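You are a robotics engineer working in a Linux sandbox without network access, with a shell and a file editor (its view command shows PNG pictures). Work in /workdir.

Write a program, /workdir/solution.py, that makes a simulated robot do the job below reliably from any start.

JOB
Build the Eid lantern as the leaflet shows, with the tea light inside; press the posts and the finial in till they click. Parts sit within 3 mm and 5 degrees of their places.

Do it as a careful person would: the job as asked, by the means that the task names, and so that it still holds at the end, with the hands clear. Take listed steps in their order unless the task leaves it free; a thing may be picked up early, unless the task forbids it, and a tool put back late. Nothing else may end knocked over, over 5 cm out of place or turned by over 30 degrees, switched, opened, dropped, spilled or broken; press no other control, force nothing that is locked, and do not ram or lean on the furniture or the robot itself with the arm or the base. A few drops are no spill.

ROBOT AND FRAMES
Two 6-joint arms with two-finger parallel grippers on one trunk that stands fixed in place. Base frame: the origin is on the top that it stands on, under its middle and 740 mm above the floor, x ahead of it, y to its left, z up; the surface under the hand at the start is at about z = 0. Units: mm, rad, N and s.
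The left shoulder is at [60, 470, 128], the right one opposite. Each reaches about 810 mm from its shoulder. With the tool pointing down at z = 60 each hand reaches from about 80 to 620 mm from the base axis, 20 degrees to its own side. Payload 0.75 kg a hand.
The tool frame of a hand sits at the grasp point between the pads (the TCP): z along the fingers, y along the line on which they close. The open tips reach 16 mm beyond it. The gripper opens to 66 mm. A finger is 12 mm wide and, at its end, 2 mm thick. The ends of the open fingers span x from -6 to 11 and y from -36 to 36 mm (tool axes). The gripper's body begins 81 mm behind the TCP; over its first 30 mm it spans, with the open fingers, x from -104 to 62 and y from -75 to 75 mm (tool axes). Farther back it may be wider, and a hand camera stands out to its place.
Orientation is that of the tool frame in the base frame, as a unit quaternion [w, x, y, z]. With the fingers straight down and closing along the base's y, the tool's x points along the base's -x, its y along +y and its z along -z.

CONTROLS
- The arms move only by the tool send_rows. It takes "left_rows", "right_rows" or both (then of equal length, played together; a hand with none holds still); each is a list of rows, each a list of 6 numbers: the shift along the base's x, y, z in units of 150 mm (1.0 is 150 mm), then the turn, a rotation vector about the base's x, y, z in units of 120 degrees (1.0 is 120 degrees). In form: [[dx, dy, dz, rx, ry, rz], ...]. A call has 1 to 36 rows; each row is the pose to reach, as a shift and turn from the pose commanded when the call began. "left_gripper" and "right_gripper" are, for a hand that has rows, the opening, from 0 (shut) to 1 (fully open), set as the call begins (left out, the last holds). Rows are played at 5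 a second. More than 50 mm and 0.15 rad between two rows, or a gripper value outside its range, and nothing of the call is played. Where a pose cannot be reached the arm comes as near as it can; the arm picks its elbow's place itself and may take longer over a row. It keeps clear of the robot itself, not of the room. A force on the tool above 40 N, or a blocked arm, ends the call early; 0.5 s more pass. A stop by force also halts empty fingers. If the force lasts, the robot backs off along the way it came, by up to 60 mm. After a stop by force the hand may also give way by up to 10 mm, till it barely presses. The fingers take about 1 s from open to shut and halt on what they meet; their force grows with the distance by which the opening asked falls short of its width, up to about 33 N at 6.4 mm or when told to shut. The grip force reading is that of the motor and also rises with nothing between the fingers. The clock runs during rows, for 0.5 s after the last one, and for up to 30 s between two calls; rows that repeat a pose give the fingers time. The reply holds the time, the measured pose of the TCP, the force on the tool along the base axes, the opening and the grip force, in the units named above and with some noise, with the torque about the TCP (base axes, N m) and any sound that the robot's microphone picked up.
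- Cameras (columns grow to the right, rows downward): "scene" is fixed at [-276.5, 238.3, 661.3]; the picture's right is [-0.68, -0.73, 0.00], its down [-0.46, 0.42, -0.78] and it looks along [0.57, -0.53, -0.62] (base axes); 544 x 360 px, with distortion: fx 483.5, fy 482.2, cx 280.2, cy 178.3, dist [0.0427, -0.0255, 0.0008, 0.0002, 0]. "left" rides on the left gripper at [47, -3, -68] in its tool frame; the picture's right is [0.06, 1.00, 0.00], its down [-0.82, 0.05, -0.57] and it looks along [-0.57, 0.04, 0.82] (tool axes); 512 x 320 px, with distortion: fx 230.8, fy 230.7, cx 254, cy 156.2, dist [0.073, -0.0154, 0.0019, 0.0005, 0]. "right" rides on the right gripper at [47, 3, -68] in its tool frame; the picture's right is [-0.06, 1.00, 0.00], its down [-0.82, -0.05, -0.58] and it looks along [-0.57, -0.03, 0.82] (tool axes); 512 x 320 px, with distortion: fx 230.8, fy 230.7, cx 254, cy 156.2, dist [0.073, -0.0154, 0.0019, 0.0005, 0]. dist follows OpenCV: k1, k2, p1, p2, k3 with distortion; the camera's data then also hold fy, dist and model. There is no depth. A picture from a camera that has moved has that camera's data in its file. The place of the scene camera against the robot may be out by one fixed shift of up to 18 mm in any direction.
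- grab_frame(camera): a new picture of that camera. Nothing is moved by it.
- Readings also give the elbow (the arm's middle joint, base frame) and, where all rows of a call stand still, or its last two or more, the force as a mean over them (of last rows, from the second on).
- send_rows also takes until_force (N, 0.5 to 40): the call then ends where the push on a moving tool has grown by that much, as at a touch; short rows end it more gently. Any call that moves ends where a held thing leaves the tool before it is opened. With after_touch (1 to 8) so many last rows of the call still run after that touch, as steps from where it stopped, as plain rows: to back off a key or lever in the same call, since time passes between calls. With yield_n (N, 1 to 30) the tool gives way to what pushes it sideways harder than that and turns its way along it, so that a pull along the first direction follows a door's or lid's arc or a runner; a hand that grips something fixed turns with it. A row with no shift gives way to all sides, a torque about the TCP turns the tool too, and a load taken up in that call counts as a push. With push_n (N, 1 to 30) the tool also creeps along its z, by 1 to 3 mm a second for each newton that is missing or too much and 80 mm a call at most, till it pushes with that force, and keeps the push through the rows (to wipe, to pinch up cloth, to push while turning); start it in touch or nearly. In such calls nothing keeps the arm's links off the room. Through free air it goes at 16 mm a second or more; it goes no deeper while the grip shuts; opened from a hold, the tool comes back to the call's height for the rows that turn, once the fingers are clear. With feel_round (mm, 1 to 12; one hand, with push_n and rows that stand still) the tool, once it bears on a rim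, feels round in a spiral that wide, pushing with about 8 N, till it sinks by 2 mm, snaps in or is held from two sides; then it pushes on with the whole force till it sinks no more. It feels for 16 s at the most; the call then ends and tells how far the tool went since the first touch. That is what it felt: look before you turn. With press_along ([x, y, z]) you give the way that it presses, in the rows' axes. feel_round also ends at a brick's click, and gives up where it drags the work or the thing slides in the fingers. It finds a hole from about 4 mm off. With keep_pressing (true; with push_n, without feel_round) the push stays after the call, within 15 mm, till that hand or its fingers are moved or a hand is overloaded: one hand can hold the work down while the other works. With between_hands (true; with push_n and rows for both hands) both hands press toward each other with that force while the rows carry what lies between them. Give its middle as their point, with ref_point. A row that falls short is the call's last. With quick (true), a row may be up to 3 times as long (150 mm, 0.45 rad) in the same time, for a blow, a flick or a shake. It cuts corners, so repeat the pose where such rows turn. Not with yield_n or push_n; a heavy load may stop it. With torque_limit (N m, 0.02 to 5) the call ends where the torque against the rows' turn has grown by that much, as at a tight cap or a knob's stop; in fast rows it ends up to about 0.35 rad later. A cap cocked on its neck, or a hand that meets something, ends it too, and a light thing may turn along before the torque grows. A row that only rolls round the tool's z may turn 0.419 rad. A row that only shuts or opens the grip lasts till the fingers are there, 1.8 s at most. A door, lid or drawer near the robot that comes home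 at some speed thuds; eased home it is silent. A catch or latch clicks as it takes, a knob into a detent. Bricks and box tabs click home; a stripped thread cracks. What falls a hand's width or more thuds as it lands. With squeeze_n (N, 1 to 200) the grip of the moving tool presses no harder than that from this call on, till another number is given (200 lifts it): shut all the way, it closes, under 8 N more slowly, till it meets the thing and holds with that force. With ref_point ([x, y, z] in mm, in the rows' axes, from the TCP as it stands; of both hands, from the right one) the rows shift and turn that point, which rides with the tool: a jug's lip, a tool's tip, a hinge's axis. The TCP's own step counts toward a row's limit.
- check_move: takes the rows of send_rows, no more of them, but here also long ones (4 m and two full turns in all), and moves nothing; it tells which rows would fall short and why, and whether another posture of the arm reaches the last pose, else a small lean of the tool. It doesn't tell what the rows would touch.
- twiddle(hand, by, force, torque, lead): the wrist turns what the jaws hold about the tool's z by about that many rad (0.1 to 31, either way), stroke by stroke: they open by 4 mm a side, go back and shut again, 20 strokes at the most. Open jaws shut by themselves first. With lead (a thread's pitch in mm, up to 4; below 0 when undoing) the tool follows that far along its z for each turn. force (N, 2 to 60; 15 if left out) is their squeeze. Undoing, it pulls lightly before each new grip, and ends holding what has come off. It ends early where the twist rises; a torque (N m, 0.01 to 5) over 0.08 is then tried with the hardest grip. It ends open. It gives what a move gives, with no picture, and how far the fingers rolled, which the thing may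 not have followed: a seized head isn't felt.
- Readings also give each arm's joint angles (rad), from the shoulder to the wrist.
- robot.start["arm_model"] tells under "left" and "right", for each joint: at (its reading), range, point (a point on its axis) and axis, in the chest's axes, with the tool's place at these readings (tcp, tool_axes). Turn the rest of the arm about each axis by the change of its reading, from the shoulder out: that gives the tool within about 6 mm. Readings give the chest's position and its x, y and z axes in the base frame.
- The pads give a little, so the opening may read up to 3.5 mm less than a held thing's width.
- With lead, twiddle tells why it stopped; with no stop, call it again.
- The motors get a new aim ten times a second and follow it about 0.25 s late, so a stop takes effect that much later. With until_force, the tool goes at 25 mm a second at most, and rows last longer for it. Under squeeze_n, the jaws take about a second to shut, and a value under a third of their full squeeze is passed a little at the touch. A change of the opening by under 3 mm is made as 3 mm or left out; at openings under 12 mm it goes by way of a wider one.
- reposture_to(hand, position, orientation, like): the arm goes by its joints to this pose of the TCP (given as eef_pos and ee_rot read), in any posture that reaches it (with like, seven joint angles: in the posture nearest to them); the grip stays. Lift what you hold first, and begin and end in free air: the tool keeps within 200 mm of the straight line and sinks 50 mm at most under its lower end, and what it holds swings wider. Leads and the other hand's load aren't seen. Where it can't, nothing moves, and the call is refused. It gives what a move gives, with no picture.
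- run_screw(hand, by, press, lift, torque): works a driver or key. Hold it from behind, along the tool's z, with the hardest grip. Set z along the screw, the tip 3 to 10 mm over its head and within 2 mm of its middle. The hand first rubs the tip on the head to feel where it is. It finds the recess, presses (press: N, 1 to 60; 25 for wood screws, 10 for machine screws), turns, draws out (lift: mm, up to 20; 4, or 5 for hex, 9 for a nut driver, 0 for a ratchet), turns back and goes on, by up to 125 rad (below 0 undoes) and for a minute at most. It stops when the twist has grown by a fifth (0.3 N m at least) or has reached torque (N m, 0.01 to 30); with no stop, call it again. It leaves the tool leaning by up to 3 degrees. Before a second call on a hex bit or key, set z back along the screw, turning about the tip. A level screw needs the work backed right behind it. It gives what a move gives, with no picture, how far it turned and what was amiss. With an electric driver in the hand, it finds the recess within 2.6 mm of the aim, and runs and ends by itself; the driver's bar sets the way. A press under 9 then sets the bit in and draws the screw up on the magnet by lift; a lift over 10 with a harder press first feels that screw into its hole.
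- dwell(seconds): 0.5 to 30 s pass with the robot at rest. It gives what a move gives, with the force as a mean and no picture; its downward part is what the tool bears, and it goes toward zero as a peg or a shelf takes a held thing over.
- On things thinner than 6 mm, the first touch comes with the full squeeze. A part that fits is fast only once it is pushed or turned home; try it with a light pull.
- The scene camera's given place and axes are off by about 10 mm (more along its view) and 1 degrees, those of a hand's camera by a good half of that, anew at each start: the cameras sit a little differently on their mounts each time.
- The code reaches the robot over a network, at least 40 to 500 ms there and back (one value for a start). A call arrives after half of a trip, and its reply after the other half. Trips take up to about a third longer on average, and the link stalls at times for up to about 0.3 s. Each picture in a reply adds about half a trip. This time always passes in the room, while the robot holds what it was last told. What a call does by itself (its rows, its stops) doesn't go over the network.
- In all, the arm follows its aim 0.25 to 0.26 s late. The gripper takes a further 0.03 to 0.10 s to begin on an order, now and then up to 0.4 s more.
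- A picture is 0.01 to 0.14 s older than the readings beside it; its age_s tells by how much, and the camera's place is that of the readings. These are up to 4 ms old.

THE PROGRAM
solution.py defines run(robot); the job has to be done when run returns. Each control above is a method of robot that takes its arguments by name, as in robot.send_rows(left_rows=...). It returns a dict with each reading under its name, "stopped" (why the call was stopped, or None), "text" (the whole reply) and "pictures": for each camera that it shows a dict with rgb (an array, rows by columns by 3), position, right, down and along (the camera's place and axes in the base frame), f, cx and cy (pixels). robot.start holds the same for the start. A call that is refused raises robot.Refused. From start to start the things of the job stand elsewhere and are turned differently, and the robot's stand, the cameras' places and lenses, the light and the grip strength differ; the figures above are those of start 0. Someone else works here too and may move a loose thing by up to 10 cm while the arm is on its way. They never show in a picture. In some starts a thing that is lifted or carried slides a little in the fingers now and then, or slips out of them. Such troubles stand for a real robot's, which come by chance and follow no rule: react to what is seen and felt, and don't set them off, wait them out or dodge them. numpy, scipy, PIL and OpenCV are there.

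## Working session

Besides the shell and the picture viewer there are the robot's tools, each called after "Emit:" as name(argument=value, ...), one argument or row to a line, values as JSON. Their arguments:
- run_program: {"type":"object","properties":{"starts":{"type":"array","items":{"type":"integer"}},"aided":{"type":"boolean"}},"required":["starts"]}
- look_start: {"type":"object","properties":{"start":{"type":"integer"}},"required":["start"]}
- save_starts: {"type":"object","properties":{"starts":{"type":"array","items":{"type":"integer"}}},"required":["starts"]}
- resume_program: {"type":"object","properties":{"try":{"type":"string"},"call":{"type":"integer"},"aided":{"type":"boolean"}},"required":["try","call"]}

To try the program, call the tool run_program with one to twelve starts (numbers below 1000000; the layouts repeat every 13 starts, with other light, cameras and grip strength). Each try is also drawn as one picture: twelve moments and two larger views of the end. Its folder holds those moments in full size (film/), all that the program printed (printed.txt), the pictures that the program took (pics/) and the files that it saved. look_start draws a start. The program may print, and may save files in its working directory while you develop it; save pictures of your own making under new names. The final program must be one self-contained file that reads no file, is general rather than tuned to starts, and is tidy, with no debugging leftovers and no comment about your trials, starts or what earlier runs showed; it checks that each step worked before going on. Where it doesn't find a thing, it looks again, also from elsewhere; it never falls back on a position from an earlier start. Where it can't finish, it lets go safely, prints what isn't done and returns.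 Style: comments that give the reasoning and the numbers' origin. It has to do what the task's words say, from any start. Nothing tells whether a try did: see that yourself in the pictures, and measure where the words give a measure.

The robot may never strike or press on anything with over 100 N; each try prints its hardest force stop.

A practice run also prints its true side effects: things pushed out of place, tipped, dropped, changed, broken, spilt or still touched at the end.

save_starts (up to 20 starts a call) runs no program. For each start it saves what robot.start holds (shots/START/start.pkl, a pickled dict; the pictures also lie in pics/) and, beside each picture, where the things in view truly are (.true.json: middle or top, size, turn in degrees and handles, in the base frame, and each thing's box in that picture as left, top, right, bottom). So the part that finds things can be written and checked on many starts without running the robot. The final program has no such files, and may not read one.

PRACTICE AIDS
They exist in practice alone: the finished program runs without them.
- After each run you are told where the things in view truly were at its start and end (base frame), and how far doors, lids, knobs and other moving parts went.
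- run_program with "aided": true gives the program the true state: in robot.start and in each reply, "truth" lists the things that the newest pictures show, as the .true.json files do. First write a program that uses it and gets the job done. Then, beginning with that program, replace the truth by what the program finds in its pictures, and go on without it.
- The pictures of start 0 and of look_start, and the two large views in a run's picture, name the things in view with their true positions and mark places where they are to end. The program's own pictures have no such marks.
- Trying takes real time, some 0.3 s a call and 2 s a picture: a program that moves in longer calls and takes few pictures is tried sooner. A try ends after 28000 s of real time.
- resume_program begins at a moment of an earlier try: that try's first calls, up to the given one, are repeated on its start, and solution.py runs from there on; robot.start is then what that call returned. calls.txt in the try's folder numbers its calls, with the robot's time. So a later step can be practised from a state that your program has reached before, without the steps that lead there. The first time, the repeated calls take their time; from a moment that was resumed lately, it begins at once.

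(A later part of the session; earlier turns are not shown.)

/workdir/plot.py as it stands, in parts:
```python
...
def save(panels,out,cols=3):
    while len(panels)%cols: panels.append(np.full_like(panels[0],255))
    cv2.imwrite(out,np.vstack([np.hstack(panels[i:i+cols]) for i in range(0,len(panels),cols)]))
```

View /tmp/c1.png

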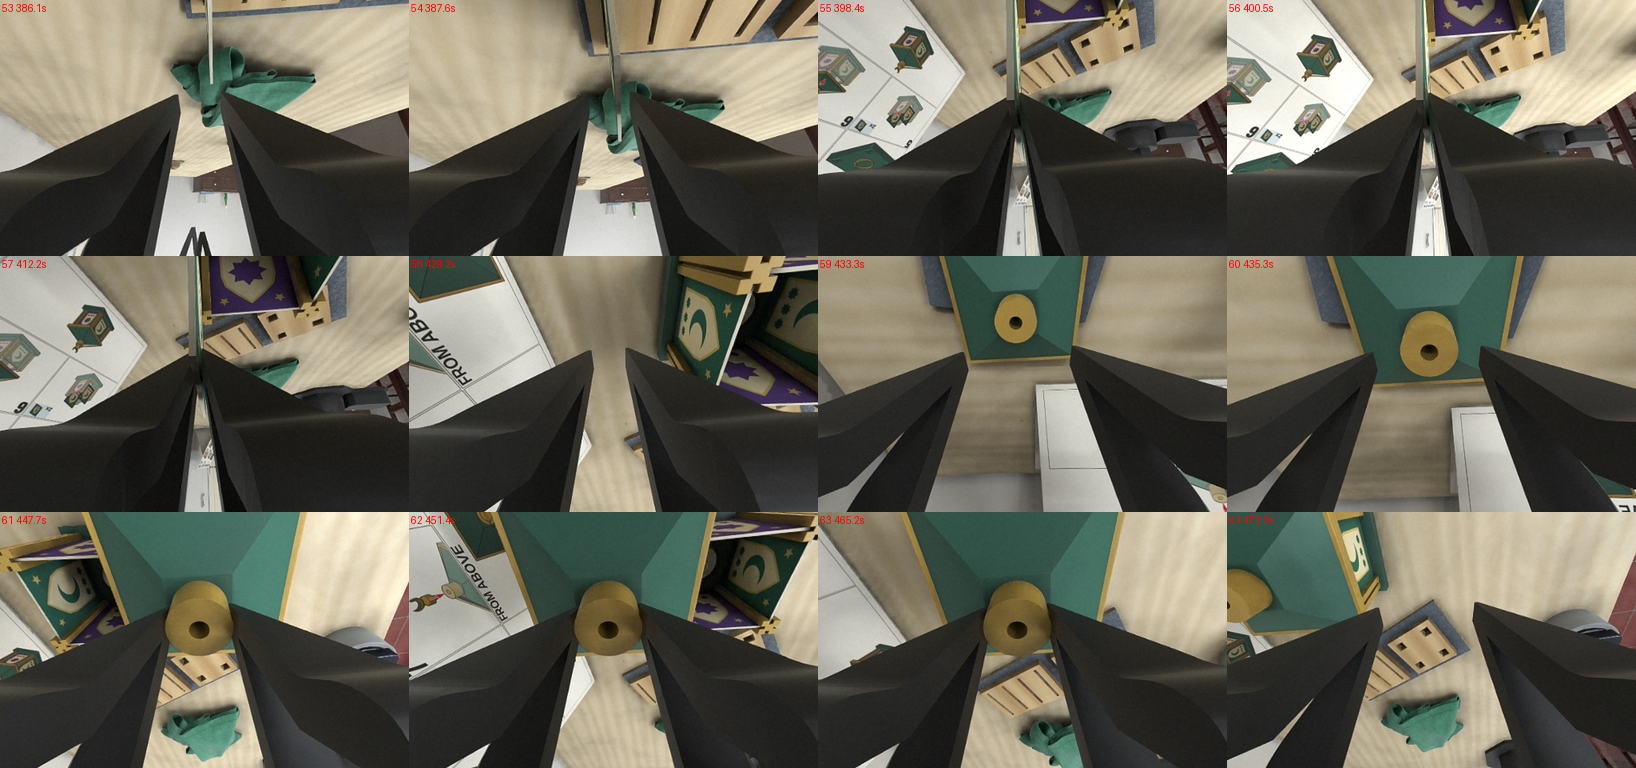

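```bash
cd /workdir && python3 - <<'E'
import glob
from PIL import Image, ImageDraw
items=[(10006,69),(10006,74),(10006,85),(10002,73),(10011,66),(10005,70),(10004,70),(10012,67)]
S=Image.new('RGB',(450*4,390*2))
for n,(s,k) in enumerate(items):
    P=sorted(glob.glob(f'runs/095_start{s}/pics/*_right.png'))[1:]
    im=Image.open(P[k]).convert('RGB').crop((176,50,326,180)).resize((450,390),Image.LANCZOS).point(lambda v:int(255*(v/255)**0.6))
    ImageDraw.Draw(im).text((2,2),f'{s} #{k}',fill=(255,0,0))
    S.paste(im,((n%4)*450,(n//4)*390))
S.save('/tmp/c4.png')
E
sed -n 135,300p src/g_job.py; sed -n 640,720p src/g_job.py; cat x_all.py; cat ev.sh
```

```text
    def see(self, *things):
        """Learn from a new picture. Returns those of the things that it does not show."""
        picture = self.arm.look()
        if self.held:
            self.follow_slide(picture)
        missing = self.study(picture, *things)
        if not missing:
            return []
        if self.held in missing and self.held in self.posts + self.panels:
            self.follow_slip(picture)
        for root in {thing.root() for thing in missing} - {self.held}:
            self.world.doubt(root, self.sweep_spread.get(root, self.DROPPED) * 0.6)
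        return self.study(picture, *things)

    def reconsider(self, picture, part, poses, play, least_count=0.6):
        """A part's long edges can hide from a plain fit that it has shifted along them. So other poses are
        tried, each give or take `play`, and one is taken if it fits clearly better. Returns whether one is."""
        world, kept = self.world, part.pose
        best, cov, fit = kept, world.cov.copy(), world.fit([picture], [part])
        merit, count = fit.merits[part] + 0.03, fit.counts[part]
        for T in poses:
            world.put(part, T, play, part.on)
            fit = world.fit([picture], [part])
            if fit.merits[part] > merit and fit.counts[part] > least_count * count and fit.shows(part):
                best, merit = fit.poses[part], fit.merits[part]
        part.pose, world.cov = best, cov
        return best is not kept

    def follow_slide(self, picture):
        """The held part may have slid down in the fingers."""
        part, up = self.held, self.arm.tool()[2, :3]
        self.world.doubt(part, self.CREEP)
        # A round part may also roll. One with flat faces turns only as far as its weight has a lever.
        flats = part in self.posts + self.panels
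        lever = np.linalg.norm(np.cross(apply(part.pose, part.shape.corners.mean(0)) - FINGERTIP, up))
        play = spread([1.5, 0.15, 2.5], [0.3, 0.8 + lever / 5, 0.3]) if flats else spread([1.5, 0.3, 2.5], [1, 4, 2])
        lower = [shift(*-drop * up) @ squared(part.pose, flats) for drop in (1, 5, 9, 13)]
        if self.reconsider(picture, part, lower, play):
            self.world.doubt(part, self.IN_GRIP)

    def follow_slip(self, picture):
        """A long part that has slipped may have been caught again by its very end, where it can hang askew."""
        part, up = self.held, self.arm.tool()[2, :3]
        swings = [shift(*FINGERTIP) @ turn(Y * a * DEG) @ shift(*-FINGERTIP) for a in range(-30, 31, 15)]
        poses = [swing @ shift(*-drop * up) @ part.pose for swing in swings for drop in (0, 8, 16, 24)]
        if self.reconsider(picture, part, poses, spread([3, 1, 4], [4, 7, 4]), 0.3):
            self.world.doubt(part, spread([1, 0.5, 1], [1.5, 1.5, 1.5]))

    def jostled(self, thing):
        """A thing may have slid a little since it was last seen, and panels may lean the other way."""
        self.world.doubt(thing, self.JOSTLED)
        for panel in self.panels:
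            if panel.on is thing is self.rack:
                self.world.doubt(panel, spread([0.3, 0.5, 0], [2, 0, 0.3]))

    def over(self, seat, height, a=0.0):
        return self.world.where(seat.on) @ seat.pose @ flat(0, 0, a, height)

    def way_to(self, part, grip, T, seat=None, ignore=(), coming=(), room=4):
        """Which of a grip's poses is best for a part at T; None if there is none. The hand is to reach the
        seat with it, and to be 12 mm clear of obstacles yet to come, as pressing drags the base that far."""
        obstacles, poses = self.obstacles([part, *ignore]), grip.poses(T)

        def suits(k):
            ends = [self.over(seat, seat.rim, a) @ inv(T) @ poses[k] for a in seat.turns] if seat else []
            # The fingers' roots lie 12 mm farther apart than their tips, and must not shut on anything else.
            return (self.clearance(poses[k], standing, 0, False) > room
                    and all(self.best([poses[k]], grip.opening, cloud, 12) is not None for cloud in coming)
                    and (not seat or self.best(ends, grip.width, obstacles, 6, 30) is not None))
        # What it lies on is no obstacle, as the grips are made to stay just clear of that.
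        under = (np.linalg.norm(obstacles[:, :2] - T[:2, 3], axis=1) < 6) & (obstacles[:, 2] < T[2, 3] + 5)
        standing = obstacles[obstacles[:, 2] > obstacles[under, 2].max(initial=0) + 1]
        return self.best(poses, grip.opening, standing, room, suits=suits)

    def first_with_room(self, part, grips, rooms):
        """The first of some grips that leaves the most room, else the last."""
        T = self.world.where(part)
        roomy = (grip for room in rooms for grip in grips if self.way_to(part, grip, T, room=room) is not None)
        return next(roomy, grips[-1])

    def take(self, part, grip, seat=None, ignore=()):
        """Shut the fingers on a part, with a look from 60 and from 20 mm above."""
        arm, world, root = self.arm, self.world, part.root()
        # A part is looked for together with what it is on. But the roof hides that, and on the roof
        # the finial hardly shows from above, gold on gold.
        under = part if part is self.roof else part.on or part
        sought = (under,) if under is self.roof else (under, part)
        for _ in range(4):
            for room in self.ROOMS:
                k = self.way_to(part, grip, world.where(part), seat, ignore, room=room)
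                if k is not None:
                    break
            else:
                raise Trouble(f"the hand finds no way to take the {part.name}")

            def above(height):
                return self.reachable(backed(grip.poses(world.where(part))[k], height))
            self.travel(above(60), grip.opening)
            self.jostled(root)
            # The less room there is, the higher up the hand begins to feel its way.
            for height in (20, 11 - room):
                missing, idle = self.see(*sought), arm.force[2]
                if missing or not arm.straight(above(height)):
                    break
            if under in missing:
                self.search(root)
                continue
            if root is not self.base:
                self.homes[part] = Seat(part.on, part.pose, HALVES, RACK_DEPTH)
            if missing:
                raise Lost(f"the {part.name} is not where it was")
            if arm.stopped == "out of reach":
                continue
            if arm.force[2] > idle + 7 or not arm.funnel(FINGERTIP, apply(above(0), FINGERTIP), 3.5):
                arm.relax()
            arm.grip(0)
            # The pads give, so the opening reads up to 3.5 mm short; on nothing they read 0.
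            # A loose post may be caught by two of its edges, which are 22.6 mm apart.
            if max(grip.width - 4.5, 0.4) < arm.opening < (23 if root in self.posts else grip.width + 2):
                flats = grip.flats and arm.opening < grip.width + 2
                world.put(part, squared(inv(arm.tool()) @ world.where(part), flats), self.IN_GRIP, arm)
                self.held = part
                return
            arm.grip(grip.opening)
        raise Trouble(f"the {part.name} could not be gripped")

    def pick(self, part, grip, seat=None, ignore=()):
        """Take a part and lift it till it is clear of everything."""
        self.take(part, grip, seat, ignore)
        T = self.world.where(part)
        around = apply(inv(T), self.obstacles())
        lift = next(h for h in range(22, 400, 10) if part.shape.distance(around - h * T[2, :3]) > 6)
        self.arm.straight(self.reachable(raised(self.arm.tool(), lift)), 10, free=False)
        if part is self.finial:
            # Its roll hardly shows before it is taken, and a fit meets the crescent only from within 10 degrees.
            rolled = [part.pose @ turn(Z * roll * DEG) for roll in range(-75, 91, 15)]
            self.reconsider(self.arm.look(), part, rolled, spread([1.5, 0.3, 2.5], [4, 4, 3]))
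            self.world.doubt(part, spread([0, 0, 0], [4, 1, 2]))

    def let_go(self, T, on, opening, play):
        """Open and rise. The part is then thought to be at T on what carries it, give or take `play`."""
        if self.arm.opening < opening - 3:
            self.arm.relax()
            self.arm.grip(opening)
        self.world.put(self.held, T, play, on)
        self.held = None
        self.rise(45)
        self.jostled(self.base)

    def lay(self, T):
        """Lower the held part onto the table or the board, at T, and let go."""
        arm, part = self.arm, self.held
        self.travel(raised(T @ inv(part.pose), 25))
        self.see(part)
        arm.straight(raised(T @ inv(part.pose), 8), 10)
        arm.funnel(part.pose[:3, 3], T[:3, 3] - 3 * Z)
        opening = arm.opening + (20 if part in self.posts else 11)
        self.let_go(T, None, opening, self.sweep_spread[part] * (1, 1, 0.1, 1, 1, 1))

    def set_down(self):
        """Lower whatever is between the fingers till something bears it, and open them."""
        arm = self.arm
        if arm.holding > 0.4:
            arm.funnel(FINGERTIP, apply(arm.tool(), FINGERTIP) * (1, 1, 0))
            arm.relax()
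            arm.grip(arm.opening + 15)
            self.let_go(seat.pose, self.base, 44, spread([1.5, 1.5, 2.5], [2, 2, 1.5]))
        return self.sits(roof, ROOF_GRIP)

    def set_finial(self, finial):
        """The grip that stands it up holds it from the side, where the wrist gives way under a press.
        So it is only stood in its hole. Then flat pads on the crescent turn it true, and press it from above."""
        seat = self.seats[finial]
        if finial.on is None:
            self.free(finial)
            roughly = Seat(seat.on, seat.pose, np.add.outer(HALVES, np.arange(-30, 31, 15) * DEG).ravel(), seat.rim)
            self.pick(finial, FINIAL_GRIP, roughly)
            a = self.enter(roughly, 20, 3, 3)
            self.let_go(seat.pose @ flat(0, 0, a, 1), seat.on, 36, spread([0.3, 0.3, 1], [1.5, 1.5, 4]))
        if not self.visit(finial, self.crescent_grip):
            raise Lost("the finial does not stand in its hole")
        self.take(finial, self.crescent_grip)
        return self.click(seat) and self.sits(finial, self.crescent_grip)

    def do(self, step, part, grip):
        """Repeat a step till it works. A part that is lost on the way is found again. After any other trouble
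        a held part is put back, to be taken afresh; if that goes on, a small one is pushed to where it lies better."""
        self.earlier_clicks, troubles, last = self.arm.clicks, 0, None
        for _ in range(16):
            try:
                if isinstance(last, Lost):
                    self.recover(part, grip)
                elif self.held:
                    self.put_back()
                elif last and troubles > 1 and part is not self.roof and part.on is None:
                    self.shove(part)
                last = None
                if step(part):
                    return
            except Lost as loss:
                last = loss
            except Trouble as trouble:
                last, troubles = trouble, troubles + 1
                if troubles == 6:
                    raise
        raise Trouble(f"the {part.name} does not stay in its place")

    def make_room(self):
        """Where this fails, it is tried again when the part's turn has come."""
        for part, grip in ((self.tea_light, TEA_LIGHT_GRIP), (self.finial, FINIAL_GRIP)):
            with contextlib.suppress(Trouble):
                self.do(self.free, part, grip)

    def assemble(self):
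        steps = {POST: (self.set_post, POST_GRIP), TEA_LIGHT: (self.set_tea_light, TEA_LIGHT_GRIP),
                 ROOF: (self.set_roof, ROOF_GRIP), FINIAL: (self.set_finial, self.crescent_grip)}
        for part in [part for part in self.seats if part in self.to_do]:
            step, grip = steps.get(part.shape, (self.set_panel, PANEL_GRIP))
            self.do(step, part, grip)
            self.to_do.remove(part)

    def withdraw(self):
        """Take the hand away. What it still holds is put back, or else set down where it is."""
            if self.held:
                self.put_back()
        with contextlib.suppress(Trouble, Lost):
            self.set_down()
        self.held = None
        with contextlib.suppress(Trouble):
            self.rise(80)


def run(robot):
    job = Job(robot)
    try:
        job.survey()
        job.plan()
        job.make_room()
        job.assemble()
        print("The lantern is built.")
    except Exception as trouble:  # whatever it was, the hand must not be left holding or pressing
        print(f"Stopped: {trouble}. Not in place: {', '.join(part.name for part in job.to_do)}.")
    job.withdraw()
CP=[-1]
@hook(Job,'__init__')
def _(old,s,robot):
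    old(s,robot); DEV['job']=s
@hook(Job,'plan')
def _(old,s):
    old(s); checkpoint(s,'survey')
@hook(Job,'do')
def _(old,s,*a):
    CP[0]+=1
    try: old(s,*a)
    except Exception:
        log(traceback.format_exc()); checkpoint(s,'fail'); raise
    checkpoint(s,'%02d'%CP[0])
@hook(Job,'survey')
def _(old,s):
    try: old(s)
    except Exception:
        log(traceback.format_exc()); raise
final_run=run
def run(robot):
    if 'RESUME' not in globals(): return final_run(Rec(robot))
    J=begin(robot,RESUME); J.robot.n=CALL; CP[0]=FIRST-1
    J.to_do=list(J.seats)[max(FIRST-2,0):]
    try:
        globals().get('prelude',lambda J:0)(J)
        if FIRST<2: CP[0]=-1; J.make_room()
        J.assemble(); print('built')
    except Exception as e:
        log(traceback.format_exc()); print('FAILED',repr(e))
    J.withdraw()
#!/bin/bash
# events and attempts per step of a run
for d in runs/$1_start*; do
 echo -n "${d#runs/}: "; awk '/== checkpoint/{if($3!="survey"&&$3>="02")printf "%d",n; n=0} /look/&&prev~/inch|push/{n++} !/!!/{prev=$0}' $d/log.txt; echo " $(cat $d/printed.txt | head -3 | cut -c1-200)"
 grep -h "!!\|MISSING\|pop\|thud" $d/log.txt | sed -e 's/  */ /g' -e 's/look .*MISSING/MISSING/' -e 's/grip.*//' | cut -c1-${2:-120} | sed 's/^/      /'
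done
```

View /tmp/c4.png

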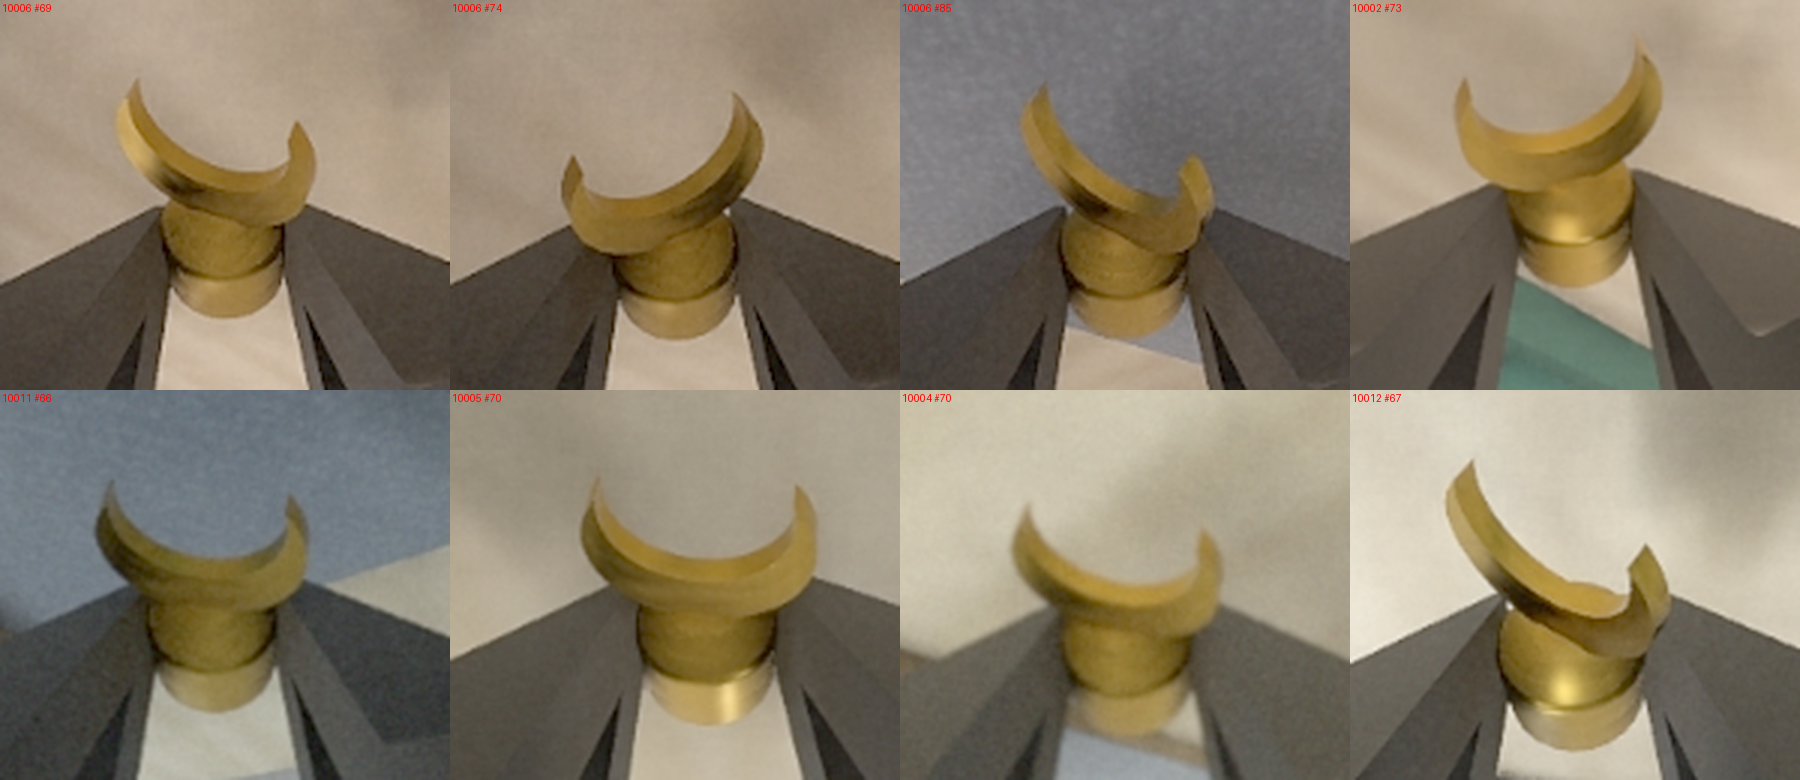

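```bash
cd /workdir && sed -n '345,395p' runs/095_start10006/calls.txt | tr '\n' ';'; echo; for s in 10001 10002 10003 10004 10005 10007 10008 10009 10010 10011 10012 10006; do echo "$s: $(grep reposture runs/095_start$s/calls.txt | tr '\n' ';')"; done; grep -n "def travel" -A62 src/*.py | cut -d- -f3- | head -120; grep -n "reposture" -B14 -A12 src/*.py | cut -d- -f3- | head -120
```

```text
345 559.2 s send_rows;346 559.5 s grab_frame;347 562.1 s send_rows;348 564.0 s send_rows;349 566.0 s send_rows;350 570.0 s send_rows;351 570.3 s grab_frame;352 571.6 s check_move;353 572.0 s check_move;354 579.4 s send_rows;355 579.8 s grab_frame;356 582.1 s send_rows;357 582.4 s grab_frame;358 583.8 s send_rows;359 585.1 s send_rows;360 586.3 s send_rows;361 587.7 s send_rows;362 589.8 s send_rows;363 591.8 s send_rows;364 592.1 s grab_frame;365 598.8 s send_rows;366 600.3 s send_rows;367 602.3 s send_rows;368 603.4 s reposture_to;369 603.7 s grab_frame;370 609.8 s send_rows;371 610.1 s grab_frame;372 611.8 s check_move;373 612.2 s check_move;374 617.3 s send_rows;375 617.6 s grab_frame;376 619.9 s send_rows;377 620.2 s grab_frame;378 621.7 s send_rows;379 623.0 s send_rows;380 624.2 s send_rows;381 625.6 s send_rows;382 627.6 s send_rows;383 629.7 s send_rows;384 630.0 s grab_frame;385 635.5 s check_move;386 641.0 s send_rows;387 642.4 s send_rows;388 644.4 s send_rows;389 645.5 s reposture_to;390 645.8 s grab_frame;391 654.2 s send_rows;392 654.5 s grab_frame;393 655.2 s grab_frame;394 660.5 s send_rows;395 663.6 s send_rows;
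10001: 3 6.5 s reposture_to;
10002: 3 4.3 s reposture_to;
10003: 3 6.3 s reposture_to;
10004: 3 4.4 s reposture_to;
10005: 3 4.5 s reposture_to;
10007: 3 6.0 s reposture_to;
10008: 3 4.6 s reposture_to;
10009: 3 4.7 s reposture_to;
10010: 3 6.1 s reposture_to;
10011: 3 5.2 s reposture_to;
10012: 3 4.5 s reposture_to;
10006: 3 5.0 s reposture_to;368 603.4 s reposture_to;389 645.5 s reposture_to;
src/f_eyes.py:383:    def travel(self, T, opening=None, detour=True):
        path = self.free_route(T, opening)
        if path is None and detour and self.arm.joints_for(T) is not None:
            # Near the wall or the leaflet the hand has no room to turn; high over the middle it has.
            # Fingers that are to narrow do so on the way there, and then need less room.
            narrower = opening if opening is not None and opening < self.arm.opening else None
            self.travel(self.reachable(pose(self.arm.tool()[:3, :3], self.MIDDLE)), narrower, False)
            path = self.free_route(T, opening)
        if path is None:
            raise Trouble(f"there is no free way to {T[:3, 3].round()}")
        if not self.arm.follow(path, opening):
            raise Trouble(f"the arm was stopped on its way ({self.arm.stopped})")

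    def best(self, poses, opening, obstacles, room=4, headroom=25, suits=None):
        """Which of some tool poses is the most upright and least twisted one that has room, can be
        reached, also from above, is rolled by under 45 degrees and `suits` what is to follow; else None."""
        costs = {}
        for k, T in enumerate(poses):
            q = self.arm.joints_for(T)
            above = None if q is None else self.arm.joints_for(raised(T, headroom))
            if above is not None and abs(T[2, 1]) < 0.7:
                costs[k] = 3 * (np.pi - tilt_of(T)) + 0.25 * abs(q[3]) + 0.25 * abs(q[5]) + 2 * (abs(q[4]) < 0.5)
        for k in sorted(costs, key=costs.get):
            if all(self.clearance(raised(poses[k], h), obstacles, opening, False) > room for h in (0, 20, 40, 60)):
                if (suits is None or suits(k)) and self.may_go_down(poses[k], min(room + 3, 6)):
                    return k
        return None
        w, x, y, z = reply[self.side + "_ee_rot"]
        self.read = pose(Rotation.from_quat([x, y, z, w]).as_matrix(), reply[self.side + "_eef_pos"])
        self.posture = [float(angle) for angle in reply[self.side + "_joint angles"]]
        self.q = self.inverse(self.read)
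        self.opening = reply[self.side + "_opening"]
        self.force = np.array(reply.get(self.side + "_mean force", reply[self.side + "_ft_force"]))

    def wake(self):
        """Rows count from the commanded pose, which is unknown at the start and after a stop. One small
        absolute move, in free air, makes it known. Where that is refused, the lag learns the offset."""
        T = shift(z=10) @ self.read
        if self.adrift and self.inverse(T) is not None:
            x, y, z, w = Rotation.from_matrix(T[:3, :3]).as_quat()
            with contextlib.suppress(self.robot.Refused):
src/d_arm.py:141:                self._take(self.robot.reposture_to(hand=self.side, position=T[:3, 3].tolist(),
                                                   orientation=[w, x, y, z], like=self.posture))
                self.aim, self.way = self.inverse(T), np.zeros(6)
        self.adrift = False

    def _rows(self, aims):
        begin, units = self.frames(self.aim)[0], np.repeat([150, 120 * DEG], 3)
        return {self.side + "_rows": [(gap(begin, self.frames(aim)[0]) / units).tolist() for aim in aims]}

    def balks(self, path, passing=0):
        """Whether the robot says that it would fall short on a way of joints, after the first `passing` of them."""
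        aims = [q - self.lag_at(q, np.zeros(6)) for q in path]
        try:
```

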